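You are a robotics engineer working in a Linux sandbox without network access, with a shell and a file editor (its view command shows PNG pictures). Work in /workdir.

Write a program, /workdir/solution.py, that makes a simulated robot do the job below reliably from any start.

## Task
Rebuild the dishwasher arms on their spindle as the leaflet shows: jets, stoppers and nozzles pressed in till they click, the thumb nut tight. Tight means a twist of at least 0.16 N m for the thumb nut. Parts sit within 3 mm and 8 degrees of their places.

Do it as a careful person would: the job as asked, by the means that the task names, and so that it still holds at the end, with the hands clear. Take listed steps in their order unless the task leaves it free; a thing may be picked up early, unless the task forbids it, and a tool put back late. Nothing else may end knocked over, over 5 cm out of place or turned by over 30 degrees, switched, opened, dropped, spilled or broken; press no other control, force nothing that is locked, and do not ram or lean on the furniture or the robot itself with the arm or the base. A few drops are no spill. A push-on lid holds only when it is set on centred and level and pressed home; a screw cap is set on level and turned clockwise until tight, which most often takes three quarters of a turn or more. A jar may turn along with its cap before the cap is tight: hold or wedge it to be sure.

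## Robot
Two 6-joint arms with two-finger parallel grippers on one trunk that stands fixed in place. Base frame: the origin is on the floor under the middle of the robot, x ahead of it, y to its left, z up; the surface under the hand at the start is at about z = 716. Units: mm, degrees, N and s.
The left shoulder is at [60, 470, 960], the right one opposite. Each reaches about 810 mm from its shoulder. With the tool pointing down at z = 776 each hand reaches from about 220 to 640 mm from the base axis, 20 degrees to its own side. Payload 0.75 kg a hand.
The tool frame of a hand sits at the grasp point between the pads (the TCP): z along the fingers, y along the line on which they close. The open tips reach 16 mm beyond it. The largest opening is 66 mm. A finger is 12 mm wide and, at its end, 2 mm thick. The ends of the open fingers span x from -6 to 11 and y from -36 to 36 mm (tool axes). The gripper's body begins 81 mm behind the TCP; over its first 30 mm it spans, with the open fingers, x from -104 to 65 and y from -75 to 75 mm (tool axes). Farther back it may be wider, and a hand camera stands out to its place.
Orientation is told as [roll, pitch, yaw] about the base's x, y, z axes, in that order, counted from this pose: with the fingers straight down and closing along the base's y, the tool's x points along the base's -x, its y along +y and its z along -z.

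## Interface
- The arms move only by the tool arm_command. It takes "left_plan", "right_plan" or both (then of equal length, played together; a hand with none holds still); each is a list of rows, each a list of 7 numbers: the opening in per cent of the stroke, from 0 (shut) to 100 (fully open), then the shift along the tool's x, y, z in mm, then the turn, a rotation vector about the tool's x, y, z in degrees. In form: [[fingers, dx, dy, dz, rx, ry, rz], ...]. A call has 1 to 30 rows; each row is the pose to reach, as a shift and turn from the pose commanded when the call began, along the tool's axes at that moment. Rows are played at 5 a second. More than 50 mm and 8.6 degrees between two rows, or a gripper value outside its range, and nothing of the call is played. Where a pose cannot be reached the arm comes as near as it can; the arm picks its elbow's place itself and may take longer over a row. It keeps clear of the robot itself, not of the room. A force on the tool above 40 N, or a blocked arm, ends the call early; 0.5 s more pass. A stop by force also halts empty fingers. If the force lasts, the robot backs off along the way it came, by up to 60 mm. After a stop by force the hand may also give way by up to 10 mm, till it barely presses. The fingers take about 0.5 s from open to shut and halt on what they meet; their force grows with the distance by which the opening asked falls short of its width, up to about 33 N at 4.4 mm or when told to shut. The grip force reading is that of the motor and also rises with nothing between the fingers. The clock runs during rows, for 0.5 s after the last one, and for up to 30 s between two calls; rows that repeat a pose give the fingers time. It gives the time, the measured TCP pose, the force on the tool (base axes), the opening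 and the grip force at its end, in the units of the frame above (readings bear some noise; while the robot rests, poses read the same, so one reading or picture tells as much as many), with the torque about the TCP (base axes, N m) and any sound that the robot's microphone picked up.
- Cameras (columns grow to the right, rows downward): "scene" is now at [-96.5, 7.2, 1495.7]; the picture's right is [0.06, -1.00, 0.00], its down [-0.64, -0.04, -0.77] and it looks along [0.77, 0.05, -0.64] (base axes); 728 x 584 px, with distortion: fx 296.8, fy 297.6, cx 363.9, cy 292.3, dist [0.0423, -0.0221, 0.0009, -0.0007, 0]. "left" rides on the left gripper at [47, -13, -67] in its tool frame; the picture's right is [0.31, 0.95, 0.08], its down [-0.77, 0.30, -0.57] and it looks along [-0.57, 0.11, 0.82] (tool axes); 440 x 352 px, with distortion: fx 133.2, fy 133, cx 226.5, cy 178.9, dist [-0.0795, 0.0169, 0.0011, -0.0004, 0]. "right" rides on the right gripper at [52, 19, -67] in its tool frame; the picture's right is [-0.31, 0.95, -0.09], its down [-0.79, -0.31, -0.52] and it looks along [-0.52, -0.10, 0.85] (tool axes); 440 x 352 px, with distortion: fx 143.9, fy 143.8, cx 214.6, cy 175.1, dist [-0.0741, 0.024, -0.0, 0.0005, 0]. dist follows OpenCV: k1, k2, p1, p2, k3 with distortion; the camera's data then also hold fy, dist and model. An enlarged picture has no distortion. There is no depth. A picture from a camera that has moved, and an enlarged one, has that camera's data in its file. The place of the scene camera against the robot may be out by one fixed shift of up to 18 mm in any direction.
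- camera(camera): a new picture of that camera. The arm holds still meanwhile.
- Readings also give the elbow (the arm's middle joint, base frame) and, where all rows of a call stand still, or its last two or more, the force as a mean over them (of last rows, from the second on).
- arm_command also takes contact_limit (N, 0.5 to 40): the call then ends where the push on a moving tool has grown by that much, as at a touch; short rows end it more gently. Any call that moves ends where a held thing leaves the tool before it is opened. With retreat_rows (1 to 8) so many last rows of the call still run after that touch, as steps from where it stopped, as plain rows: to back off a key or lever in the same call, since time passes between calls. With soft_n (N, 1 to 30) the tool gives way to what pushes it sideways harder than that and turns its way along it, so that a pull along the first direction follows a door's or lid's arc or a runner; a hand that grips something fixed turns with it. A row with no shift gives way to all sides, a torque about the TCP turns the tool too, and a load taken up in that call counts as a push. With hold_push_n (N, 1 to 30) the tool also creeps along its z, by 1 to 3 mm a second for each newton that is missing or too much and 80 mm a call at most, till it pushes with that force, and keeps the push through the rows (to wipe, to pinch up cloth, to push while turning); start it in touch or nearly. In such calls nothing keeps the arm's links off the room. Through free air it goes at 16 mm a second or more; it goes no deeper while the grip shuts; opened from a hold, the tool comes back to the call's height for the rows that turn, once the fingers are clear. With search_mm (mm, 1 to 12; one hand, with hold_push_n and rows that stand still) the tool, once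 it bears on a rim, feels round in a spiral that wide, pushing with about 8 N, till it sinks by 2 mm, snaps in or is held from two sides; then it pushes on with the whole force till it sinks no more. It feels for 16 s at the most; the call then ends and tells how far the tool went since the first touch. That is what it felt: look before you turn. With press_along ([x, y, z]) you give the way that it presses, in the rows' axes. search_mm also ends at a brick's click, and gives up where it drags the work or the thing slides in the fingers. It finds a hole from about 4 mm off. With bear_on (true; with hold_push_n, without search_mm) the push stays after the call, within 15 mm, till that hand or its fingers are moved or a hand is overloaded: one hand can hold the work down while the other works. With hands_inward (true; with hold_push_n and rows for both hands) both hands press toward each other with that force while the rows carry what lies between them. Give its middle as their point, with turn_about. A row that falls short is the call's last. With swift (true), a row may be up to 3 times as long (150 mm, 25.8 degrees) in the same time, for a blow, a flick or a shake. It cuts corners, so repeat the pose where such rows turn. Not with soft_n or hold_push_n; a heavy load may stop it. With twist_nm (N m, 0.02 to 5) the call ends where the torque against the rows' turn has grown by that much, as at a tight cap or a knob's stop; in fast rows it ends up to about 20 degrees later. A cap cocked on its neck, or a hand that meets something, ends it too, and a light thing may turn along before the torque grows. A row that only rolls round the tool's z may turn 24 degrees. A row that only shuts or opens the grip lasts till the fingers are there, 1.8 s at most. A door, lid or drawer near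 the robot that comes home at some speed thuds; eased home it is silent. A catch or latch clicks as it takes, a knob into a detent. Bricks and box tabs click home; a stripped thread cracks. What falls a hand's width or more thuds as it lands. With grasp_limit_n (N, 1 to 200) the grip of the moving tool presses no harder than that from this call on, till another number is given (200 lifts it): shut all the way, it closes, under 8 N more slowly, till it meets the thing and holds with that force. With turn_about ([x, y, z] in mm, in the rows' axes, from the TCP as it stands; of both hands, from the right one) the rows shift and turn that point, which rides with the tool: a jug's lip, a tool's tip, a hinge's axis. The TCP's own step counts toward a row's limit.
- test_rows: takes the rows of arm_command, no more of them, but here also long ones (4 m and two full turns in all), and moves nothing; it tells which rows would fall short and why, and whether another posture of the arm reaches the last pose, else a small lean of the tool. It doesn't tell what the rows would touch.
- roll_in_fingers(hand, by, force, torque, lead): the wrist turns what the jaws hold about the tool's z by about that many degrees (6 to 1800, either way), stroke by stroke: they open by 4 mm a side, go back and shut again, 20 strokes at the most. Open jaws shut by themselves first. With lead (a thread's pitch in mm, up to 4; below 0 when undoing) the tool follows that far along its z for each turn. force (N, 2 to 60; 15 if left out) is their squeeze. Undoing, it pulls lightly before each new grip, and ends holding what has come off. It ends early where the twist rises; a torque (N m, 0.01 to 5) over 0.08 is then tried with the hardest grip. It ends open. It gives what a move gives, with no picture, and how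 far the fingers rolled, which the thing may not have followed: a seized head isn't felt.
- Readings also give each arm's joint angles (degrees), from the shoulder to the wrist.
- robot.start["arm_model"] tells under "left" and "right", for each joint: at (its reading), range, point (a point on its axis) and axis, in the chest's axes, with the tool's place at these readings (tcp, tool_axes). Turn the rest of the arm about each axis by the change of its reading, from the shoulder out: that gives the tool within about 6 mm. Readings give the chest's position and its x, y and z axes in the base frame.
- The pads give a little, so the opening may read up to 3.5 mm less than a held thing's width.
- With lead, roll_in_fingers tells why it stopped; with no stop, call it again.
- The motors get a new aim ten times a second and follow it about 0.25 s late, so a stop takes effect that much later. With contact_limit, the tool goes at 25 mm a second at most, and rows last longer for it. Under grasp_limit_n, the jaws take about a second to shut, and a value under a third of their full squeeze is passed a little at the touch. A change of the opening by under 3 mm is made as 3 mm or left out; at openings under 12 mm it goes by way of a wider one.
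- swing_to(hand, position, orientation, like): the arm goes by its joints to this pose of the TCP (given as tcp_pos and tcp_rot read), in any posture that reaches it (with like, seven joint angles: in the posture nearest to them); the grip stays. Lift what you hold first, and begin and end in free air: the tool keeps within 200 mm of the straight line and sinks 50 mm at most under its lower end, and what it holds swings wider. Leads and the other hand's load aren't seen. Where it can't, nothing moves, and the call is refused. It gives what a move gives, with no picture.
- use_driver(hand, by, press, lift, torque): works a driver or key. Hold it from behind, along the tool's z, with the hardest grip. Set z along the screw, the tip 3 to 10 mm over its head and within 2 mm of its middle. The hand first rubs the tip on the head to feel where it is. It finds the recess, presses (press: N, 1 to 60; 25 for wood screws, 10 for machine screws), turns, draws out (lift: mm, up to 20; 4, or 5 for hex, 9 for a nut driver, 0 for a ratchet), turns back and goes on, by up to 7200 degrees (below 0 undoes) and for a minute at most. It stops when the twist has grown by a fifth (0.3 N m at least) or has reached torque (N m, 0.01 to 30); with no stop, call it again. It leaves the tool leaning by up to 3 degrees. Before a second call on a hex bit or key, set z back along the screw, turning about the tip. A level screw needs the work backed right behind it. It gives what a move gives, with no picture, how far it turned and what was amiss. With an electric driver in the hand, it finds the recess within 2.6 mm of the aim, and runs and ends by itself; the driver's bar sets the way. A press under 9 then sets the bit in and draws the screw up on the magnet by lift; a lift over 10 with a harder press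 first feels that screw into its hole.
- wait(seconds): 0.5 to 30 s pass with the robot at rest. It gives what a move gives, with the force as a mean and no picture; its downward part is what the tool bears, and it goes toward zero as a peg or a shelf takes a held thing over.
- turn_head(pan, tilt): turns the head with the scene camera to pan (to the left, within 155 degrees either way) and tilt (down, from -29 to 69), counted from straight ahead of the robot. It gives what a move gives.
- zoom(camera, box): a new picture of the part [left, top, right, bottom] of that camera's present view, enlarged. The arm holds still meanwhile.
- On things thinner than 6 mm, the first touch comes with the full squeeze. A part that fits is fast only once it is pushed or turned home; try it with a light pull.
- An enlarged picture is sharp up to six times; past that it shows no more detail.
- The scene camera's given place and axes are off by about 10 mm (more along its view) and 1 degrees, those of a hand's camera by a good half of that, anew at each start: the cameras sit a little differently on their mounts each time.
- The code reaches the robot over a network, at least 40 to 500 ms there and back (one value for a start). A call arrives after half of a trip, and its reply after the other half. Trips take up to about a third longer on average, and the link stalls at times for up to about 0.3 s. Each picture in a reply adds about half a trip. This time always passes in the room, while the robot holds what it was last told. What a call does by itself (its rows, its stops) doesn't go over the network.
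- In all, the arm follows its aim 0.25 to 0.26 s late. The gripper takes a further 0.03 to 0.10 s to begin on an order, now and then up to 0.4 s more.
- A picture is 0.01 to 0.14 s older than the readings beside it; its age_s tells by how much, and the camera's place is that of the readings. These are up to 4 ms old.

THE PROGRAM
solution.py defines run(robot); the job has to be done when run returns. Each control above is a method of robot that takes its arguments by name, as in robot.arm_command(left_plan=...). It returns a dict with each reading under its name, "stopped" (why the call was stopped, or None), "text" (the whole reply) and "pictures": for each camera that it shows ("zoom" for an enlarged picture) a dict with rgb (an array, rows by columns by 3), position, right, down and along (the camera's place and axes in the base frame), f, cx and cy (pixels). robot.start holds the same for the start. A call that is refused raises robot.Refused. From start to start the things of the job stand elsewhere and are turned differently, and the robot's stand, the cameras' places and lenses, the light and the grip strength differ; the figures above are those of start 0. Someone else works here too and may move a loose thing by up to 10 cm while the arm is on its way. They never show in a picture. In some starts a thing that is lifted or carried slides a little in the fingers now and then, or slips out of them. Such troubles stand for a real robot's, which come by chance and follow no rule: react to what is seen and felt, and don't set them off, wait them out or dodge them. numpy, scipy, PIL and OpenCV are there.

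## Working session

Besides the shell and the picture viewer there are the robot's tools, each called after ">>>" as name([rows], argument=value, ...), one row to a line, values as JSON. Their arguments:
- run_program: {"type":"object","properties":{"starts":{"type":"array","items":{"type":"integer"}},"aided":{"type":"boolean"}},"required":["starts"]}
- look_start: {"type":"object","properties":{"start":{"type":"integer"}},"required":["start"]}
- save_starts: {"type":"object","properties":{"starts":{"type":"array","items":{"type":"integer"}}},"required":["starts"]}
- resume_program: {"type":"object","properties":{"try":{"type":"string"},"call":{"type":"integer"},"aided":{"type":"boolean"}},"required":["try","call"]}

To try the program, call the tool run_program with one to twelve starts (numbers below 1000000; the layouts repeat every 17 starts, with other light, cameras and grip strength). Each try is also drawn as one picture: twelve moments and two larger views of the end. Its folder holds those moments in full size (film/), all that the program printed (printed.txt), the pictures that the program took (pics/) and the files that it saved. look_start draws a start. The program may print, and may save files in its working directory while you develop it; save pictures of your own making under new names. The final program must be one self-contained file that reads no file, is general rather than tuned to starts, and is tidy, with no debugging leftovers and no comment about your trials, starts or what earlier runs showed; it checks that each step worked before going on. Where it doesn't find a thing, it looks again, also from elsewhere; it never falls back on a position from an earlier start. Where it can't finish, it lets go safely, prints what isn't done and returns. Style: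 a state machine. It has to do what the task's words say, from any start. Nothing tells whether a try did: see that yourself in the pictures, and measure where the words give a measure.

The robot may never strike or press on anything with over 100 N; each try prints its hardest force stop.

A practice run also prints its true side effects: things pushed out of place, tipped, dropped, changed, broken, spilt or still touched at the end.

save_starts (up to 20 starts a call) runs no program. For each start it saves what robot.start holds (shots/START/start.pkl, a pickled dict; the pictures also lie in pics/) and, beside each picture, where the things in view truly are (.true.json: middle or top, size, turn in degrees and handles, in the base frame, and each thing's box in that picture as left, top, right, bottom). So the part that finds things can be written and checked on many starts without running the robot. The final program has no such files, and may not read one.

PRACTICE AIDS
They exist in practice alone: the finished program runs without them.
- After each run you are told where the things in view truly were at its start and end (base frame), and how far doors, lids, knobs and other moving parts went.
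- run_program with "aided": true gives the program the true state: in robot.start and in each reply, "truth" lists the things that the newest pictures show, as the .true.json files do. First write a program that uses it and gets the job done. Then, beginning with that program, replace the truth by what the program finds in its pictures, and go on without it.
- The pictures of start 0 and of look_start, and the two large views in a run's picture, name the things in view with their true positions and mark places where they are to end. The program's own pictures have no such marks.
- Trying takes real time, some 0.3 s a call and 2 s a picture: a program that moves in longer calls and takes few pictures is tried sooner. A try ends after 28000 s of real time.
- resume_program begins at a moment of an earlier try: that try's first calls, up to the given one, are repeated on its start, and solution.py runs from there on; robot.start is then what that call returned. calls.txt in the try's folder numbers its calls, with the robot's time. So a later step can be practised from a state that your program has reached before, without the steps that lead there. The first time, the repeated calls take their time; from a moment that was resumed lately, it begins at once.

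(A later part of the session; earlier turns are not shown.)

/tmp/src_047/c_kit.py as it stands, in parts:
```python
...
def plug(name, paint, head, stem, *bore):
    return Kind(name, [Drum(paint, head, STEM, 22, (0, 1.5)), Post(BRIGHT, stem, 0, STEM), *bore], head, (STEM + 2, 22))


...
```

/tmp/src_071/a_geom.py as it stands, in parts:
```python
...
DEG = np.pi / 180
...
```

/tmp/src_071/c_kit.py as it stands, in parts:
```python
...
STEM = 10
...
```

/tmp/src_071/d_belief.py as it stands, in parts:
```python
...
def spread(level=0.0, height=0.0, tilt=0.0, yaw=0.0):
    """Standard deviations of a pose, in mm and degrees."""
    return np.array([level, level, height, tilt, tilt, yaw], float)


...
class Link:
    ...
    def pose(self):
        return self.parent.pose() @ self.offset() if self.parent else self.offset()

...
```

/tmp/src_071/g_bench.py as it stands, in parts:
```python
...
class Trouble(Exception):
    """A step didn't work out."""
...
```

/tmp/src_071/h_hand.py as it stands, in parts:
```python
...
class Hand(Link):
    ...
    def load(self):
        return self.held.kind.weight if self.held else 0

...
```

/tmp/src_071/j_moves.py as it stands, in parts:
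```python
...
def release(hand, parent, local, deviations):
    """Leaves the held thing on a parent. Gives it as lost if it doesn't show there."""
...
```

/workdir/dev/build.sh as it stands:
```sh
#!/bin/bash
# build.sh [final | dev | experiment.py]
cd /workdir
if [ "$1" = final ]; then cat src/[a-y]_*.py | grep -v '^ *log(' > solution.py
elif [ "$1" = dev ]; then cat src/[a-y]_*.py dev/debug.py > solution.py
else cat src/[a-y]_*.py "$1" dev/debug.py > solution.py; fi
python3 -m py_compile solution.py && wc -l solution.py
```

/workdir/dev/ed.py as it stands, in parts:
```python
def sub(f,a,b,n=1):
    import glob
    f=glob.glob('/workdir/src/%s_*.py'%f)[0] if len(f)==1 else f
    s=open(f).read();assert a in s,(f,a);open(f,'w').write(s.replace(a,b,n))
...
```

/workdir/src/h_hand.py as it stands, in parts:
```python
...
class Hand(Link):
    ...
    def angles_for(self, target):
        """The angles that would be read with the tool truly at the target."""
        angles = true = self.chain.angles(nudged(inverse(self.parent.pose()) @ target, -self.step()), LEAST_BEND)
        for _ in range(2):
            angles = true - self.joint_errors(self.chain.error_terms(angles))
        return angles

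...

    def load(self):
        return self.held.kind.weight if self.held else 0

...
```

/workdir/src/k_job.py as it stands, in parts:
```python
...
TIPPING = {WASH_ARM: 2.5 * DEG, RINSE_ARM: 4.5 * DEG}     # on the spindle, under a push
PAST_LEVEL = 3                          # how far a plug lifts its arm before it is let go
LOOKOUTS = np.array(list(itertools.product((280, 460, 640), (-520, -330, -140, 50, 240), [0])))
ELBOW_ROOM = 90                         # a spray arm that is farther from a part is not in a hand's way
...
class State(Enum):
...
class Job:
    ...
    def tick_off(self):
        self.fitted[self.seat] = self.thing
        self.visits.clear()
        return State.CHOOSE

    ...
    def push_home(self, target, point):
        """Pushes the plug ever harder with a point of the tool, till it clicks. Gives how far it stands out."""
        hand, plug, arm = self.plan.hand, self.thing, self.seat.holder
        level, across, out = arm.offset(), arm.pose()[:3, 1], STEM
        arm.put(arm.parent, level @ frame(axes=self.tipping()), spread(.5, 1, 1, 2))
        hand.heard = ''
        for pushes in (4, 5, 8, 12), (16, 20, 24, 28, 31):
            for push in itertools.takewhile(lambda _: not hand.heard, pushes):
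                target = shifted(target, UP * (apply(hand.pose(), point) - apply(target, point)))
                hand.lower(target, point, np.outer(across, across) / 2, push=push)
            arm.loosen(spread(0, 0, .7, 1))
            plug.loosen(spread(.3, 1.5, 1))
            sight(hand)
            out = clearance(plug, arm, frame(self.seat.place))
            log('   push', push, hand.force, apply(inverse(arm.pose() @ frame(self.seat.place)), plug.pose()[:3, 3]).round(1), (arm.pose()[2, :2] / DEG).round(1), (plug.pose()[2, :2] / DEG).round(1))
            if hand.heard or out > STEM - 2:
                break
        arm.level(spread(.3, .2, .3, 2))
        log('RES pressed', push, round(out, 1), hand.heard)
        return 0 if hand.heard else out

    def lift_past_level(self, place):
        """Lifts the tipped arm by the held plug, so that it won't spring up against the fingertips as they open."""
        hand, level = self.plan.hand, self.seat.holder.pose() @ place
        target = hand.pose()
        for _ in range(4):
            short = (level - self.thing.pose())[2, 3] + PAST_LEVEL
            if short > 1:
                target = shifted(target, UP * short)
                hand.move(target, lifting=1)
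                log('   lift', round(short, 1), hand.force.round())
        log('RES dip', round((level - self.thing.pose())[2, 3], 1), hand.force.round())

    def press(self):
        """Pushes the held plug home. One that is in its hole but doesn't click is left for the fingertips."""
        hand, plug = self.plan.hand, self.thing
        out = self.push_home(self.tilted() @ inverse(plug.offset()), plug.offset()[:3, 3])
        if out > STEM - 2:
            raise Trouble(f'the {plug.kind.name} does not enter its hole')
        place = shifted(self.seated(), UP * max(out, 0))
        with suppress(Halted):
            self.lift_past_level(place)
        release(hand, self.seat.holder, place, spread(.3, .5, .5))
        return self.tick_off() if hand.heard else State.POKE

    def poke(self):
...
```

```bash
cd /workdir && ls -d runs/0[5-7]*/rec.pkl | cut -d/ -f2 | tr '\n' ' '; python3 - <<'E'
import pickle,glob
for f in sorted(glob.glob('/workdir/runs/0[5-7]*/rec.pkl')):
    d=f.split('/')[3]
    if int(d[:3])<57: continue
    try: _,rec=pickle.load(open(f,'rb'))
    except Exception as e: print(d,e); continue
    for r in rec[::-1]:
        if isinstance(r[2],dict) and r[2].get('truth') and len(r[2]['truth'])>12:
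            print(d,len(rec),[(t['centre'][2],t['tilt']) for t in r[2]['truth'] if 'nozzle' in t['name']])
            break
E
```

```text
050_start1 051_start10 051_start11 051_start12 051_start15 051_start3 051_start4 051_start6 051_start7 051_start9 052_start10 052_start11 052_start13 052_start14 052_start15 052_start2 052_start4 052_start6 052_start8 052_start9 053_start17 053_start20 053_start22 053_start23 053_start24 053_start26 053_start30 053_start31 053_start33 053_start35 054_start17 054_start22 054_start24 054_start33 054_start34 054_start35 054_start36 054_start38 054_start42 054_start50 055_start37 055_start40 055_start43 055_start44 055_start45 055_start46 055_start47 055_start48 055_start49 055_start52 057_start107 057_start108 057_start22 057_start24 057_start31 057_start35 057_start36 057_start48 058_start110 058_start111 058_start112 058_start113 058_start114 058_start115 058_start116 058_start124 058_start125 060_start105 060_start140015 060_start512217 060_start7 066_start2052 067_start2052 068_start2052 069_start2052 070_start13 070_start141421 070_start2054 077_start13 077_start141421 077_start3011 057_start107 572 [(739.0, 0), (739.0, 0), (739.0, 0), (739.0, 0)]
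057_start108 403 [(733.0, 0), (733.0, 0), (733.0, 0), (733.0, 0)]
057_start22 396 [(739.0, 0), (739.0, 0), (739.0, 0), (739.0, 0)]
057_start24 411 [(736.0, 0), (736.0, 0), (736.0, 0), (736.0, 0)]
057_start31 425 [(740.0, 0), (740.0, 0), (740.0, 0), (740.0, 0)]
057_start35 416 [(737.0, 0), (737.0, 0), (737.0, 0), (737.0, 0)]
057_start36 464 [(737.0, 0), (737.0, 0), (737.0, 0), (737.0, 0)]
057_start48 418 [(740.0, 0), (740.0, 0), (740.0, 0), (740.0, 0)]
058_start110 1836 [(826.0, 1), (826.0, 0), (826.0, 0), (826.0, 0)]
058_start111 1888 [(817.0, 0), (818.0, 1), (817.0, 0), (817.0, 0)]
058_start112 1877 [(815.0, 2), (815.0, 0), (815.0, 1), (815.0, 0)]
058_start113 1823 [(816.0, 0), (816.0, 1), (816.0, 1), (816.0, 1)]
058_start114 2016 [(821.0, 0), (822.0, 2), (821.0, 0), (821.0, 0)]
058_start115 1762 [(827.0, 0), (827.0, 1), (827.0, 0), (827.0, 0)]
058_start116 1872 [(823.0, 0), (823.0, 0), (823.0, 0), (823.0, 0)]
058_start124 2006 [(822.0, 1), (822.0, 1), (822.0, 1), (822.0, 0)]
058_start125 2001 [(816.0, 0), (816.0, 0), (816.0, 1), (816.0, 0)]
060_start105 1850 [(819.0, 2), (818.0, 0), (819.0, 0), (818.0, 0)]
060_start140015 1893 [(818.0, 0), (819.0, 2), (819.0, 0), (819.0, 1)]
060_start512217 1959 [(819.0, 0), (819.0, 0), (819.0, 1), (819.0, 0)]
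060_start7 1962 [(819.0, 0), (819.0, 1), (820.0, 1), (819.0, 1)]
070_start13 1914 [(828.0, 1), (828.0, 1), (828.0, 1), (827.0, 1)]
070_start141421 2133 [(820.0, 3), (819.0, 1), (820.0, 0), (820.0, 2)]
070_start2054 1861 [(823.0, 1), (823.0, 1), (823.0, 3), (823.0, 1)]
077_start13 2016 [(828.0, 1), (828.0, 3), (828.0, 2), (828.0, 2)]
077_start141421 1885 [(820.0, 1), (820.0, 1), (820.0, 1), (820.0, 4)]
077_start3011 2095 [(821.0, 3), (821.0, 3), (821.0, 1), (820.0, 1)]
```

```bash
cd /workdir/dev && cat ed.py && python3 - <<'E'
from ed import *
sub('h','''    def load(self):
''','''    def clicked(self):
        """Whether a plug has been heard to go home, and not to come out again."""
        return self.heard.rfind('snap') > self.heard.rfind('pop')

    def load(self):
''')
sub('k','''PAST_LEVEL = 3                          # how far a plug lifts its arm before it is let go
''','''PAST_LEVEL = DEG                        # how far a plug tips its arm back; much more would bind on the spindle
''')
sub('k','takewhile(lambda _: not hand.heard, pushes)','takewhile(lambda _: not hand.clicked(), pushes)')
sub('k','if hand.heard or out > STEM - 2:','if hand.clicked() or out > STEM - 2:')
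sub('k','return 0 if hand.heard else out','return 0 if hand.clicked() else out')
sub('k','''        for _ in range(4):
            short = (level - self.thing.pose())[2, 3] + PAST_LEVEL
''','''        for _ in range(2):
            short = (level - self.thing.pose())[2, 3] + hand.clicked() * PAST_LEVEL * abs(place[0, 3])
''')
sub('k','''        release(hand, self.seat.holder, place, spread(.3, .5, .5))
        return self.tick_off() if hand.heard else State.POKE
''','''        if 'pop' in hand.heard:
            raise Trouble(f'the {plug.kind.name} has come out again')
        release(hand, self.seat.holder, place, spread(.3, .5, .5))
        return self.tick_off() if hand.clicked() else State.POKE
''')
E
cd /workdir && grep -n "heard" src/*.py; cat dev/debug.py | head -80
```

```text
def sub(f,a,b,n=1):
    import glob
    f=glob.glob('/workdir/src/%s_*.py'%f)[0] if len(f)==1 else f
    s=open(f).read();assert a in s,(f,a);open(f,'w').write(s.replace(a,b,n))
def cut(f,a,b,new):
    import glob
    f=glob.glob('/workdir/src/%s_*.py'%f)[0] if len(f)==1 else f
    s=open(f).read();i=s.index(a);j=s.index(b,i) if b else len(s);open(f,'w').write(s[:i]+new+s[j:])
src/h_hand.py:81:        self.angles, self.opening, self.heard = USUAL_POSTURE, STROKE, ''
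src/h_hand.py:101:        self.heard += reply.get('heard') or ''
src/h_hand.py:136:        """Whether a plug has been heard to go home, and not to come out again."""
src/h_hand.py:137:        return self.heard.rfind('snap') > self.heard.rfind('pop')
src/j_moves.py:275:    log('RES twirl', round(most, 2), round(np.median(twists), 2), np.round(twists[-5:], 2), round(hand.angles[5] / DEG), hand.heard)
src/k_job.py:340:        hand.heard = ''
src/k_job.py:353:        log('RES pressed', push, round(out, 1), hand.heard)
src/k_job.py:377:        if 'pop' in hand.heard:

# ================= development only
import pickle as _pk, traceback as _tb, time as _time, io as _io, base64 as _b64, zlib as _zl
np.set_printoptions(suppress=True,linewidth=200,precision=2)
_T0=_time.time();_LOG=[];_REC=[];_SNAP={};_SPY=[None]
def log(*a):
    _LOG.append('[%d] '%len(_REC)+' '.join(str(x) for x in a))
def _state(hand):
    r=_REC[-1][2];p=apply(hand.reading,UP*20)
    T=sorted([t for t in r.get('truth',[]) if t['size'][2]==22 and length((t['centre']-p)[:2])<125],key=lambda t:length((t['centre']-p)[:2]))
    if len(T)<2:return ''
    S=np.array([t['centre']+[t['tilt'],t['yaw']] for t in T],float)
    return np.r_[S[:,2]-S[:,2].min(),S[0,3],S[0,4],heading(S[1:,:2].mean(0)-S[0,:2])/DEG].astype(int)
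def _strip(r):
    r=dict(r);r['pictures']={k:{a:b for a,b in v.items() if a!='rgb'} for k,v in (r.get('pictures') or {}).items()};return r
class _Spy:
    def __init__(s,robot): s._r=robot;s.start=robot.start;s.Refused=robot.Refused;_SPY[0]=s
    def __getattr__(s,n):
        def f(**kw):
            try:r=getattr(s._r,n)(**kw)
            except s.Refused as e:
                _REC.append((n,kw,str(e)));log('REFUSED',n,e);raise
            _REC.append((n,kw,_strip(r)))
            if n not in('zoom','camera','test_rows'):
                h=kw.get('hand') or ('left' if 'left_plan' in kw else 'right');rows=kw.get(h+'_plan')
                extra={k:v for k,v in r.items() if not any(w in k for w in('truth','allow','mean','tcp_','wrist_f','ft_t','gripper_','joint ang','elbow','chest','head pan','text','pictures','stopped','time_s','stops so'))}
                log(n[:4],h[0],len(rows) if rows else '',np.round(rows[-1][:4]).astype(int) if rows else '',{k:np.round(np.array(v,float),2).tolist() for k,v in kw.items() if 'plan' not in k and k not in('hand','like')} or '','->',r.get(h+'_tcp_pos'),'F',np.round(r.get(h+'_wrist_force')).astype(int),'w',r.get(h+'_gripper_width'),r.get('stopped') or '',extra or '')
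            return r
        return f
_absorb=View.absorb
def _abs(self,things,*a,**k):
    before=self.camera.pose();sc=_absorb(self,things,*a,**k)
    if sc:log('   see',' '.join('%s:%d'%(t.kind.name.split()[0][:4],100*v) for t,v in sc.items()),'cam',(gap(self.camera.pose(),before)/MM_AND_DEGREES).round(1))
    if '_HOOK' in globals():_HOOK(self,sc)
    return sc
View.absorb=_abs
def _dump(job):
    names={id(v):k for k,v in globals().items() if isinstance(v,Kind) or (isinstance(v,type) and k in('Job','Bench','Hand','Link','Thing','Belief','Chain','Seat','Plan','State','Worker','Lost'))}
    names.update({id(v):'FINGERS[%d]'%k for k,v in FINGERS.items()});names[id(_SPY[0])]='_SPY[0]'
    class P(_pk.Pickler):
        def persistent_id(s,o):
            if isinstance(o,np.ndarray) and o.dtype==np.uint8 and o.ndim==3:return 'np.zeros(%r,np.uint8)'%(o.shape,)
            return names.get(id(o))
    f=_io.BytesIO();P(f).dump(job);return _zl.compress(f.getvalue())
def _load(data):
    class U(_pk.Unpickler):
        def persistent_load(s,k):return eval(k,globals())
    return U(_io.BytesIO(_zl.decompress(data))).load()
def _wrap(name):
    g=getattr(Job,name)
    def f(self):
        log('STATE',name,next((r['time_s'] for _,_,r in _REC[::-1] if not isinstance(r,str) and 'time_s' in r),0),'real',int(_time.time()-_T0))
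        if '_HOOK' not in globals():_SNAP[len(_REC)]=_SNAP.get(len(_REC)) or _dump(self)
        return g(self)
    setattr(Job,name,f)
for _s in State:
    if hasattr(Job,_s.name.lower()):_wrap(_s.name.lower())
def _trouble(self,*a):
    Exception.__init__(self,*a);log('TROUBLE',*a)
Trouble.__init__=_trouble
_run=run
def run(robot):
    try:
        spy=_Spy(robot)
        if '_RESUME' in globals():
            r=robot.start;ks=[np.array(k) for k in(r.get('right_tcp_pos'),(r.get('pictures') or {}).get('zoom',{}).get('position')) if k is not None]
            job=_load(_b64.b64decode(_RESUME[min(_RESUME,key=lambda k:min(length(q-k) for q in ks))]));globals().get('_experiment',Job.run)(job)
        else:_run(spy)
    except Exception:
        log(_tb.format_exc());print(_tb.format_exc()[-260:])
    if '_HOOK' not in globals():
        open('log.txt','w').write('\n'.join(_LOG)+'\n');_pk.dump((robot.start,_REC),open('rec.pkl','wb'));_pk.dump(_SNAP,open('snap.pkl','wb'))
```

```bash
cd /workdir && dev/build.sh dev
```

```text
2486 solution.py
```

>>> run_program(starts=[3011,2054,3010,141421], aided=true)

```text
start 3011: the program ran to its end; ended at 1605 s after 1363 calls; force stops 0; side effects: none; picture: runs/078_start3011/film.png
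truly, at the start (base frame, mm): thrust washer middle [486.0, 52.0, 723.0], turned -82.0 degrees; wash arm middle [608.0, -208.0, 733.0], turned -92.0 degrees; spacer bush middle [647.0, 81.0, 728.0], turned -67.0 degrees; rinse arm middle [545.0, -173.0, 730.0], turned -96.0 degrees; wash jet middle [344.0, 122.0, 737.0], turned 115.0 degrees; wash jet middle [361.0, 81.0, 737.0], turned -139.0 degrees; wash jet middle [386.0, 139.0, 737.0], turned -62.0 degrees; wash jet middle [403.0, 98.0, 737.0], turned 23.0 degrees; wash jet middle [427.0, 156.0, 737.0], turned 4.0 degrees; wash jet middle [363.0, -438.0, 737.0], turned -83.0 degrees; clean-out stopper middle [393.0, -404.0, 737.0], turned -67.0 degrees; clean-out stopper middle [426.0, -433.0, 737.0], turned -170.0 degrees; rinse nozzle middle [444.0, 115.0, 737.0], turned -142.0 degrees; rinse nozzle middle [367.0, -501.0, 737.0], turned -173.0 degrees; rinse nozzle middle [334.0, -472.0, 737.0], turned 155.0 degrees; rinse nozzle middle [397.0, -467.0, 737.0], turned 88.0 degrees
truly, at the end (base frame, mm): thrust washer middle [465.0, -179.0, 758.0], turned -167.0 degrees; wash arm middle [465.0, -179.0, 774.0], turned -96.0 degrees; spacer bush middle [647.0, 81.0, 728.0], turned -67.0 degrees; rinse arm middle [545.0, -173.0, 730.0], turned -96.0 degrees; wash jet middle [470.0, -124.0, 782.0], turned 99.0 degrees; wash jet middle [455.0, -273.0, 782.0], turned -176.0 degrees; wash jet middle [289.0, 59.0, 729.0], turned -53.0 degrees; wash jet middle [459.0, -233.0, 782.0], turned 6.0 degrees; wash jet middle [474.0, -84.0, 782.0], turned -49.0 degrees; wash jet middle [451.0, -313.0, 782.0], turned -52.0 degrees; clean-out stopper middle [446.0, -451.0, 731.0], turned -65.0 degrees; clean-out stopper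 middle [341.0, -66.0, 737.0], turned -98.0 degrees; rinse nozzle middle [428.0, 131.0, 737.0], turned -137.0 degrees; rinse nozzle middle [551.0, -513.0, 731.0], turned -170.0 degrees; rinse nozzle middle [452.0, -503.0, 731.0], turned 157.0 degrees; rinse nozzle middle [498.0, -530.0, 731.0], turned 91.0 degrees
Not done: 1 x jet not fitted, 2 x stopper not fitted, 1 x spacer bush not fitted, 1 x rinse arm not fitted, 4 x nozzle not fitted, 1 x thumb nut not fitted, a rack is not back in its place. Last trouble: no jet is in sight.

start 2054: the program ran to its end; ended at 1945 s after 1810 calls; force stops 0; side effects: none; picture: runs/078_start2054/film.png
truly, at the start (base frame, mm): thrust washer middle [536.0, 107.0, 726.0], turned -110.0 degrees; wash arm middle [522.0, -167.0, 736.0], turned -82.0 degrees; spacer bush middle [611.0, 28.0, 731.0], turned -58.0 degrees; rinse arm middle [626.0, -193.0, 733.0], turned -85.0 degrees; wash jet middle [352.0, 55.0, 740.0], turned -125.0 degrees; wash jet middle [384.0, 24.0, 740.0], turned -124.0 degrees; wash jet middle [415.0, 119.0, 740.0], turned 44.0 degrees; wash jet middle [406.0, -454.0, 740.0], turned 102.0 degrees; wash jet middle [411.0, -411.0, 740.0], turned 7.0 degrees; wash jet middle [446.0, 88.0, 740.0], turned 21.0 degrees; clean-out stopper middle [456.0, -416.0, 740.0], turned 27.0 degrees; clean-out stopper middle [451.0, -460.0, 740.0], turned -59.0 degrees; rinse nozzle middle [367.0, -405.0, 740.0], turned -150.0 degrees; rinse nozzle middle [361.0, -449.0, 740.0], turned 0.0 degrees; rinse nozzle middle [384.0, 87.0, 740.0], turned 31.0 degrees; rinse nozzle middle [415.0, 56.0, 740.0], turned 71.0 degrees
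truly, at the end (base frame, mm): thrust washer middle [454.0, -164.0, 761.0], turned 113.0 degrees; wash arm middle [453.0, -164.0, 777.0], turned 85.0 degrees; spacer bush middle [453.0, -165.0, 798.0], turned -168.0 degrees; rinse arm middle [453.0, -164.0, 816.0], turned -95.0 degrees; wash jet middle [458.0, -110.0, 785.0], turned -135.0 degrees; wash jet middle [449.0, -219.0, 785.0], turned -121.0 degrees; wash jet middle [465.0, -30.0, 785.0], turned 45.0 degrees; wash jet middle [445.0, -259.0, 785.0], turned -66.0 degrees; wash jet middle [442.0, -299.0, 785.0], turned 104.0 degrees; wash jet middle [461.0, -70.0, 785.0], turned -51.0 degrees; clean-out stopper middle [439.0, -338.0, 785.0], turned 150.0 degrees; clean-out stopper middle [468.0, 9.0, 785.0], turned 87.0 degrees; rinse nozzle middle [440.0, -304.0, 823.0], turned -138.0 degrees; rinse nozzle middle [446.0, -239.0, 823.0], turned 32.0 degrees; rinse nozzle middle [466.0, -24.0, 823.0], turned 19.0 degrees; rinse nozzle middle [460.0, -89.0, 823.0], turned 57.0 degrees
The spray arms are rebuilt.

start 3010: the program ran to its end; ended at 2535 s after 1851 calls; force stops 1, the hardest at 44 N; side effects: none; picture: runs/078_start3010/film.png
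truly, at the start (base frame, mm): thrust washer middle [511.0, 231.0, 723.0], turned -70.0 degrees; wash arm middle [538.0, -88.0, 733.0], turned -73.0 degrees; spacer bush middle [569.0, 195.0, 728.0], turned -101.0 degrees; rinse arm middle [612.0, -88.0, 730.0], turned -84.0 degrees; wash jet middle [317.0, 130.0, 737.0], turned -48.0 degrees; wash jet middle [336.0, -385.0, 737.0], turned 130.0 degrees; wash jet middle [346.0, 164.0, 737.0], turned -126.0 degrees; wash jet middle [352.0, -426.0, 737.0], turned -171.0 degrees; wash jet middle [375.0, 198.0, 737.0], turned 43.0 degrees; wash jet middle [409.0, 170.0, 737.0], turned -74.0 degrees; clean-out stopper middle [419.0, -352.0, 737.0], turned -22.0 degrees; clean-out stopper middle [435.0, -392.0, 737.0], turned 76.0 degrees; rinse nozzle middle [351.0, 101.0, 737.0], turned 58.0 degrees; rinse nozzle middle [380.0, 136.0, 737.0], turned 24.0 degrees; rinse nozzle middle [377.0, -368.0, 737.0], turned -78.0 degrees; rinse nozzle middle [394.0, -409.0, 737.0], turned -51.0 degrees
truly, at the end (base frame, mm): thrust washer middle [468.0, -95.0, 758.0], turned -177.0 degrees; wash arm middle [468.0, -95.0, 774.0], turned -86.0 degrees; spacer bush middle [468.0, -95.0, 795.0], turned 137.0 degrees; rinse arm middle [468.0, -94.0, 813.0], turned -87.0 degrees; wash jet middle [471.0, -150.0, 782.0], turned -37.0 degrees; wash jet middle [476.0, -230.0, 782.0], turned -152.0 degrees; wash jet middle [465.0, -40.0, 782.0], turned -172.0 degrees; wash jet middle [474.0, -190.0, 782.0], turned -71.0 degrees; wash jet middle [460.0, 40.0, 782.0], turned 32.0 degrees; wash jet middle [462.0, 0.0, 782.0], turned -100.0 degrees; clean-out stopper middle [479.0, -269.0, 782.0], turned 88.0 degrees; clean-out stopper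 middle [457.0, 78.0, 782.0], turned 180.0 degrees; rinse nozzle middle [463.0, -19.0, 820.0], turned 38.0 degrees; rinse nozzle middle [460.0, 46.0, 820.0], turned 27.0 degrees; rinse nozzle middle [472.0, -169.0, 820.0], turned -55.0 degrees; rinse nozzle middle [476.0, -234.0, 820.0], turned -41.0 degrees
The spray arms are rebuilt.

start 141421: the simulator could not run this start; take another
```

```bash
cd /workdir; grep -n "TROUBLE\|heard': '[pt]\|REFUSED" runs/078_start*/log.txt | cut -c1-200; dev/sts 078_start3011 | tail -c 2500
```

```text
runs/078_start2054/log.txt:124:[57] TROUBLE the fingers missed the thrust washer
runs/078_start3010/log.txt:270:[155] TROUBLE the right arm stopped in row 8 (right hand): the force on the tool passed its limit at 44 N (the readings are from after the stop); the commanded pose is n
runs/078_start3011/log.txt:110:[48] TROUBLE the thrust washer is not where it should be
runs/078_start3011/log.txt:156:[76] TROUBLE the fingers did not get round the thrust washer
runs/078_start3011/log.txt:189:[97] TROUBLE the thrust washer is not where it should be
runs/078_start3011/log.txt:1556:[976] TROUBLE the jet is not where it should be
runs/078_start3011/log.txt:1600:[1000] TROUBLE the jet is not where it should be
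runs/078_start3011/log.txt:1645:[1025] TROUBLE the jet is not where it should be
runs/078_start3011/log.txt:2050:[1280] TROUBLE the jet is not where it should be
ELAY 5.3 1.2 left 15 [312. 14.]|[89] fetch 145.0|[95] lost thrust washer 0.0|[97] lost thrust washer 0.0|[97] TROUBLE the thrust washer is not where it should be|[101] search 171.4|[108] calibrate 171.4|[137] PLAN thrust washer (0, 0, 35) inf None|[137] RELAY 1.7 0.8 left 10 [312. -4.]|[137] fetch 235.6|[154] pass_on 253.3|[172] PLAN thrust washer (0, 0, 35) 1.6 ('right', 0)|[172] fetch 267.2|[191] thread 289.0|[225] rubbed 90 [ 0.34 -0.07 -7.13]|[244] PLAN wash arm (0, 0, 41) 15.6 ('right', 35)|[244] fetch 329.8|[264] thread 351.7|[310] rubbed 45 [-0.4 0.2 -7.03]|[328] PLAN jet (135, 0, 10) 0.0 ('right', 0)|[328] fetch 394.2|[359] clear_rack 424.1|[359] clear nozzle 0.1 [ 520. -546.]|[359] fetch 424.1|[378] pass_on 440.0|[397] clear_rack 455.9|[397] clear nozzle 0.0 [ 476. -518.]|[397] fetch 455.9|[416] pass_on 472.6|[435] clear_rack 488.0|[435] clear nozzle 0.0 [ 572. -530.]|[435] fetch 488.0|[454] pass_on 504.4|[473] clear_rack 519.5|[473] shift_rack 519.5|[473] stations [11.92 11.95 11.99] 90|[511] clear_rack 561.2|[511] clear stopper 0.1 [ 470. -466.]|[511] fetch 561.2|[530] pass_on 577.3|[549] clear_rack 594.0|[549] steady_rack 594.0|[570] PLAN jet (135, 0, 10) 1.2 ('right', 15)|[570] fetch 616.1|[617] drawn after 9|[618] insert 702.0|[638] press 715.5|[645] pressed 16 0.7 snap|[647] dip -1.4 [ -2. 0. -14.]|[651] leave_rack 726.7|[660] PLAN jet (95, 0, 10) 4.1 ('right', 25)|[660] fetch 741.4|[681] insert 767.8|[701] press 782.4|[708] pressed 16 0.8 snap|[710] dip -0.9 [ 4. 3. -14.]|[714] PLAN jet (55, 0, 10) 8.3 ('right', 30)|[714] RELAY 0.0 0.2 left 0 [312. -6.]|[714] fetch 793.0|[735] pass_on 816.8|[754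] PLAN jet (55, 0, 10) 0.2 ('right', 0)|[754] fetch 831.6|[773] insert 853.6|[805] press 874.9|[816] pressed 31 1.0 |[817] dip 0.0 [ 3. 3. -9.]|[821] poke 888.3|[840] pressed 16 0.6 snap|[842] PLAN jet (-55, 0, 10) 6.9 ('right', 30)|[842] RELAY 0.0 0.2 left 0 [312. -6.]|[842] fetch 904.7|[863] pass_on 928.1|[882] PLAN jet (-55, 0, 10) 0.2 ('right', 5)|[882] fetch 942.4|[901] insert 964.6|[917] press 976.0|[922] pressed 12 1.0 snap|[924] dip 0.0 [ -1. 1. -11.]|[928] PLAN jet (-95, 0, 10) 10.7 ('right', 35)|[928] RELAY 0.0 0.7 left 0 [312. -6.]|[928] fetch 986.4|[949] pass_on 1011.4|[968] PLAN jet (-95, 0, 10) 0.7 ('right', 10)|[968] fetch 1025.8|[974] lost jet 0.0|[976] lost jet 0.0|[976] TROUBLE the jet is not where it should be|[980] search 1046.4|[987] fallen jet [321.08 60.95 8.72] [ 0.37 -0.93 -0.03]|[987] inspect 1046.4|[991] inspected ('jet', 
```

View /workdir/runs/078_start3011/film.png

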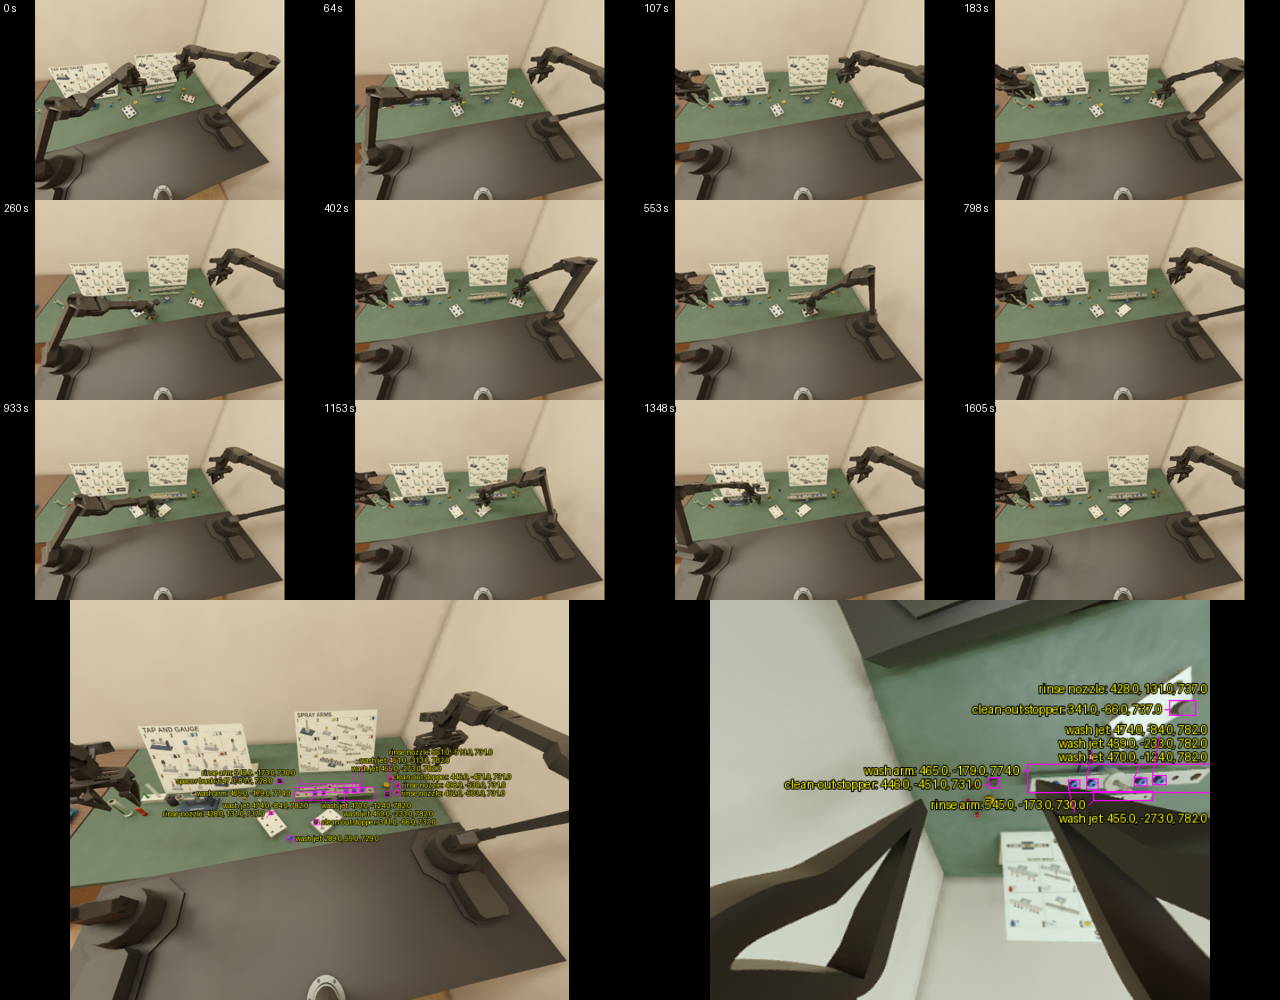

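```bash
cd /workdir && grep -n "STATE\|RES\|PLAN\|TROUBLE\|RELAY" runs/078_start3011/log.txt | awk -F'[][]' '$2>=975' | cut -d: -f2- | cut -c1-130 | grep -v "STATE choose" | tr '\n' '|' | cut -c1-6000; echo; dev/lg 078_start3011 1270 1300 | cut -c1-200
```

```text
[976] RES lost jet 0.0|[976] TROUBLE the jet is not where it should be|[976] STATE recover 1039.2 real 1026|[978] STATE free_hands 1041.8 real 1027|[980] STATE search 1046.4 real 1029|[987] RES fallen jet [321.08  60.95   8.72] [ 0.37 -0.93 -0.03]|[987] STATE inspect 1046.4 real 1038|[991] RES inspected ('jet', array([321.6 ,  60.99,   8.75]), array([ 0.33, -0.94, -0.03]))|[991] PLAN jet (0, 0) 23.1 ('right', 45)|[991] STATE fetch 1055.6 real 1050|[998] RES lost jet 0.34|[1000] RES lost jet 0.36|[1000] TROUBLE the jet is not where it should be|[1000] STATE recover 1076.7 real 1061|[1002] STATE free_hands 1079.3 real 1063|[1005] STATE search 1086.7 real 1067|[1012] RES fallen jet [326.81  46.94  21.99] [ 0.01  0.03 -1.  ]|[1012] STATE inspect 1086.7 real 1075|[1016] RES inspected ('jet', array([321.53,  60.99,   8.47]), array([ 0.34, -0.94, -0.04]))|[1016] PLAN jet (0, 0) 23.1 ('right', 45)|[1016] STATE fetch 1095.9 real 1088|[1023] RES lost jet 0.32|[1025] RES lost jet 0.38|[1025] TROUBLE the jet is not where it should be|[1025] STATE recover 1117.1 real 1099|[1027] STATE free_hands 1119.7 real 1100|[1030] STATE search 1127.1 real 1104|[1037] RES fallen jet [326.94  47.21  22.01] [ 0.    0.01 -1.  ]|[1037] STATE calibrate 1127.1 real 1112|[1040] RES lock 6 0.94|[1043] RES lock 5 0.94|[1046] RES lock 5 0.95|[1049] RES lock 4 0.94|[1054] RES lock 5 0.9|[1057] RES lock 5 0.88|[1060] RES lock 3 1.0|[1063] RES lock 5 0.98|[1066] STATE inspect 1191.3 real 1166|[1070] RES inspected None|[1070] PLAN jet (-95, 0, 10) 17.5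 ('left', 40)|[1070] RELAY 1.1 1.7 left 5 [290.  -6.]|[1070] STATE fetch 1196.0 real 1175|[1089] STATE pass_on 1216.5 real 1190|[1107] PLAN jet (-95, 0, 10) 2.0 ('right', 10)|[1107] STATE fetch 1230.4 real 1203|[1126] STATE insert 1252.1 real 1219|[1151] STATE press 1271.2 real 1243|[1159] RES pressed 20 0.3 snap|[1161] RES dip -0.3 [ 8.  7. -9.]|[1165] STATE free_hands 1283.4 real 1260|[1167] STATE search 1288.2 real 1263|[1174] RES fallen jet [326.75  47.3   21.98] [ 0.01  0.02 -1.  ]|[1174] STATE inspect 1288.2 real 1271|[1178] RES inspected None|[1178] STATE peer 1297.6 real 1279|[1181] STATE peer 1303.2 real 1283|[1184] STATE peer 1308.1 real 1287|[1187] RES fallen jet [327.77  61.04   8.15] [-0.3  -0.95 -0.01]|[1187] STATE inspect 1311.9 real 1291|[1191] RES inspected None|[1191] STATE peer 1316.2 real 1296|[1194] STATE peer 1321.2 real 1299|[1199] STATE peer 1330.5 real 1305|[1202] STATE peer 1334.9 real 1309|[1207] RES fallen jet [547.2  264.29   0.51] [-0.   -0.01  1.  ]|[1207] STATE inspect 1344.5 real 1315|[1211] RES inspected None|[1211] STATE peer 1348.8 real 1320|[1216] STATE peer 1357.8 real 1326|[1219] STATE peer 1362.6 real 1329|[1222] STATE peer 1367.1 real 1333|[1225] STATE peer 1371.6 real 1336|[1228] STATE peer 1376.7 real 1340|[1231] STATE peer 1380.3 real 1343|[1235] STATE peer 1387.4 real 1347|[1238] STATE peer 1393.0 real 1351|[1241] STATE peer 1396.6 real 1354|[1245] STATE peer 1403.8 real 1359|[1250] RES fallen jet [544.09 262.6    0.59] [0. 0. 1.]|[1250] STATE inspect 1413.6 real 1365|[1254] RES inspected None|[1254] STATE peer 1418.5 real 1370|[1257] STATE peer 1423.0 real 1374|[1262] STATE peer 1432.3 real 1380|[1265] RES fallen jet [322.74  53.41  22.03] [-0.01  0.01 -1.  ]|[1265] STATE inspect 1436.0 real 1384|[1271] RES inspected ('jet',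 array([325.63,  61.07,   7.47]), array([ 0.04, -1.  , -0.04]))|[1271] PLAN jet (0, 0) 29.0 ('right', 40)|[1271] STATE fetch 1446.2 real 1397|[1278] RES lost jet 0.39|[1280] RES lost jet 0.54|[1280] TROUBLE the jet is not where it should be|[1280] STATE recover 1466.1 real 1407|[1282] STATE free_hands 1468.7 real 1409|[1285] STATE search 1475.5 real 1412|[1292] STATE peer 1475.5 real 1420|[1295] STATE peer 1484.3 real 1425|[1298] STATE peer 1489.0 real 1429|[1301] RES fallen jet [546.95 265.11   0.35] [-0.02 -0.01  1.  ]|[1301] STATE inspect 1493.5 real 1432|[1305] RES inspected None|[1305] STATE peer 1498.6 real 1437|[1308] STATE peer 1503.8 real 1441|[1313] STATE peer 1513.8 real 1447|[1318] STATE peer 1523.6 real 1454|[1321] STATE peer 1528.5 real 1457|[1327] STATE peer 1540.2 real 1464|[1330] STATE peer 1544.2 real 1467|[1334] STATE peer 1551.4 real 1471|[1338] STATE peer 1560.1 real 1476|[1341] STATE peer 1563.9 real 1479|[1344] STATE peer 1569.7 real 1483|[1349] RES fallen jet [545.97 265.13   0.35] [-0.01  0.    1.  ]|[1349] STATE inspect 1580.3 real 1490|[1353] RES inspected None|[1353] STATE peer 1585.5 real 1495|[1356] STATE peer 1590.0 real 1498|[1361] RES fallen jet [316.93  36.03   8.39] [ 0.46  0.89 -0.01]|[1361] STATE finish 1599.0 real 1504|

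[1270] swin l {'position': [269.56 94.8 792.99] 'orientation': [-2.63 0.75 -54.1]} -> [266.7 101.0 788.1] F [-7 12 4] w 66.0 
[1271] see rack:100 rack:100 stop:100 cam [-0.4 1.7 0.2 0.1 -0. -0.]
[1271] see jet:71 cam [-0. -0.2 0.3 0.1 0.1 0.]
[1271] RES inspected ('jet' array([325.63 61.07 7.47]) array([0.04 -1.  -0.04]))
[1271] STATE choose 1446.2 real 1391
[1271] PLAN jet (0 0) 29.0 ('right' 40)
[1271] STATE fetch 1446.2 real 1397
[1272] l 14 [100 278 245 -244] -> [314.0 467.4 1026.0] F [-2 -1 2] w 66.0 
[1273] swin l {'position': [315.5 467.32 1028.99] 'orientation': [-3.99 0.38 4.49]} -> [314.1 467.4 1026.0] F [-4 0 -1] w 66.0 
[1274] r 20 [44 -29 437 185] -> [319.8 -14.5 865.1] F [-10 -13 3] w 29.1 
[1275] r 3 [44 -3 1 87] -> [317.7 47.6 803.1] F [-9 -15 6] w 29.1 
[1276] swin r {'position': [320.18 53.51 811.2] 'orientation': [1.26 -42.28 91.86]} -> [317.7 47.8 803.2] F [-9 -15 7] w 29.1 
[1277] r 2 [44 9 5 9] -> [315.8 51.8 796.8] F [3 2 5] w 29.1 
[1278] see rack:100 jet:39 nozz:100 cam [0.2 0.3 -0. 0.1 0.2 -0.4]
[1278] see jet:44 cam [0. 0. 0. 0. 0. 0.]
[1278] RES lost jet 0.39
[1278] stage 42 [2.6 0.7 1.4]
[1279] r 2 [44 12 7 10] -> [308.6 49.9 781.5] F [4 4 4] w 29.1 
[1280] see rack:100 jet:53 nozz:97 cam [0.2 -0.1 -0.2 0. -0. -0.]
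[1280] see jet:53 cam [0. 0. 0. 0. 0. 0.]
[1280] RES lost jet 0.54
[1280] TROUBLE the jet is not where it should be
[1280] STATE recover 1466.1 real 1407
[1281] wait r {'seconds': 0.5} -> [308.6 49.8 781.4] F [4 3 5] w 29.1 
[1282] wait r {'seconds': 0.5} -> [308.6 49.8 781.4] F [4 4 4] w 29.1 
[1282] STATE free_hands 1468.7 real 1409
[1283] r 20 [44 177 16 -484] -> [314.7 -403.2 1012.3] F [1 1 -10] w 29.1 
[1284] r 4 [44 13 -47 -17] -> [315.5 -455.1 1032.3] F [-2 0 4] w 29.1 
[1285] swin r {'position': [317.06 -456.05 1032.41] 'orientation': [3.19 -0.17 3.12]} -> [315.7 -455.6 1031.7] F [-4 1 0] w 29.1 
[1285] STATE search 1475.5 real 1412
[1291] see wash:92 rins:100 thum:96 jet:100 jet:95 stop:84 nozz:97 nozz:99 nozz:94 cam [0. -0. 0. 0. 0. 0.]
[1291] see spin:70 wash:94 rack:100 rack:100 stop:100 cam [-0. -0. 0. 0. 0. -0.]
[1291] see rack:100 nozz:100 cam [0. 0. -0. -0. -0. -0.]
[1291] see spin:71 wash:89 rins:100 thum:94 jet:98 jet:98 jet:100 stop:83 nozz:98 nozz:92 nozz:97 cam [0. -0. 0. 0. 0. 0.]
[1291] see spin:70 wash:89 rins:96 rack:100 rack:100 spac:100 jet:98 jet:100 jet:98 jet:100 cam [0. -0. 0. 0. 0. 0.]
[1291] see rack:100 spac:100 nozz:100 cam [-0. 0. -0. -0. -0. -0.]
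[1292] see spin:70 wash:90 jet:100 jet:100 jet:98 jet:100 jet:100 cam [0. 0. 0. 0. 0. -0.]
[1292] STATE choose 1475.5 real 1420
[1292] STATE peer 1475.5 real 1420
[1293] l 16 [100 58 -462 259] -> [291.7 -7.7 795.9] F [-6 14 3] w 66.0 
[1294] swin l {'position': [293.5 -14.74 803.41] 'orientation': [-3.39 -23.86 -52.94]} -> [291.5 -7.3 795.0] F [-7 14 4] w 66.0 
[1295] see spin:82 wash:80 rack:100 jet:83 stop:100 cam [-1.1 1.2 -0.4 0.3 0.1 -0.1]
[1295] STATE choose 1484.3 real 1425
[1295] STATE peer 1484.3 real 1425
[1296] l 10 [100 5 -22 -6] -> [269.7 -20.2 804.9] F [0 0 5] w 66.0 
[1297] swin l {'position': [271.88 -21.56 807.8] 'orientation': [-3.58 -26.45 -92.96]} -> [270.1 -19.8 804.0] F [-1 0 5] w 66.0 
[1298] see spin:85 rack:100 stop:100 cam [0. 0.1 -0.2 0.4 -0.1 0.2]
[1298] STATE choose 1489.0 real 1429
[1298] STATE peer 1489.0 real 1429
[1299] l 12 [100 325 52 -165] -> [353.7 335.6 808.2] F [3 0 3] w 66.0 
[1300] swin l {'position': [352.23 337.77 807.13] 'orientation': [-3.47 -26.59 -41.54]} -> [352.7 336.5 807.1] F [5 -1 0] w 66.0 
```

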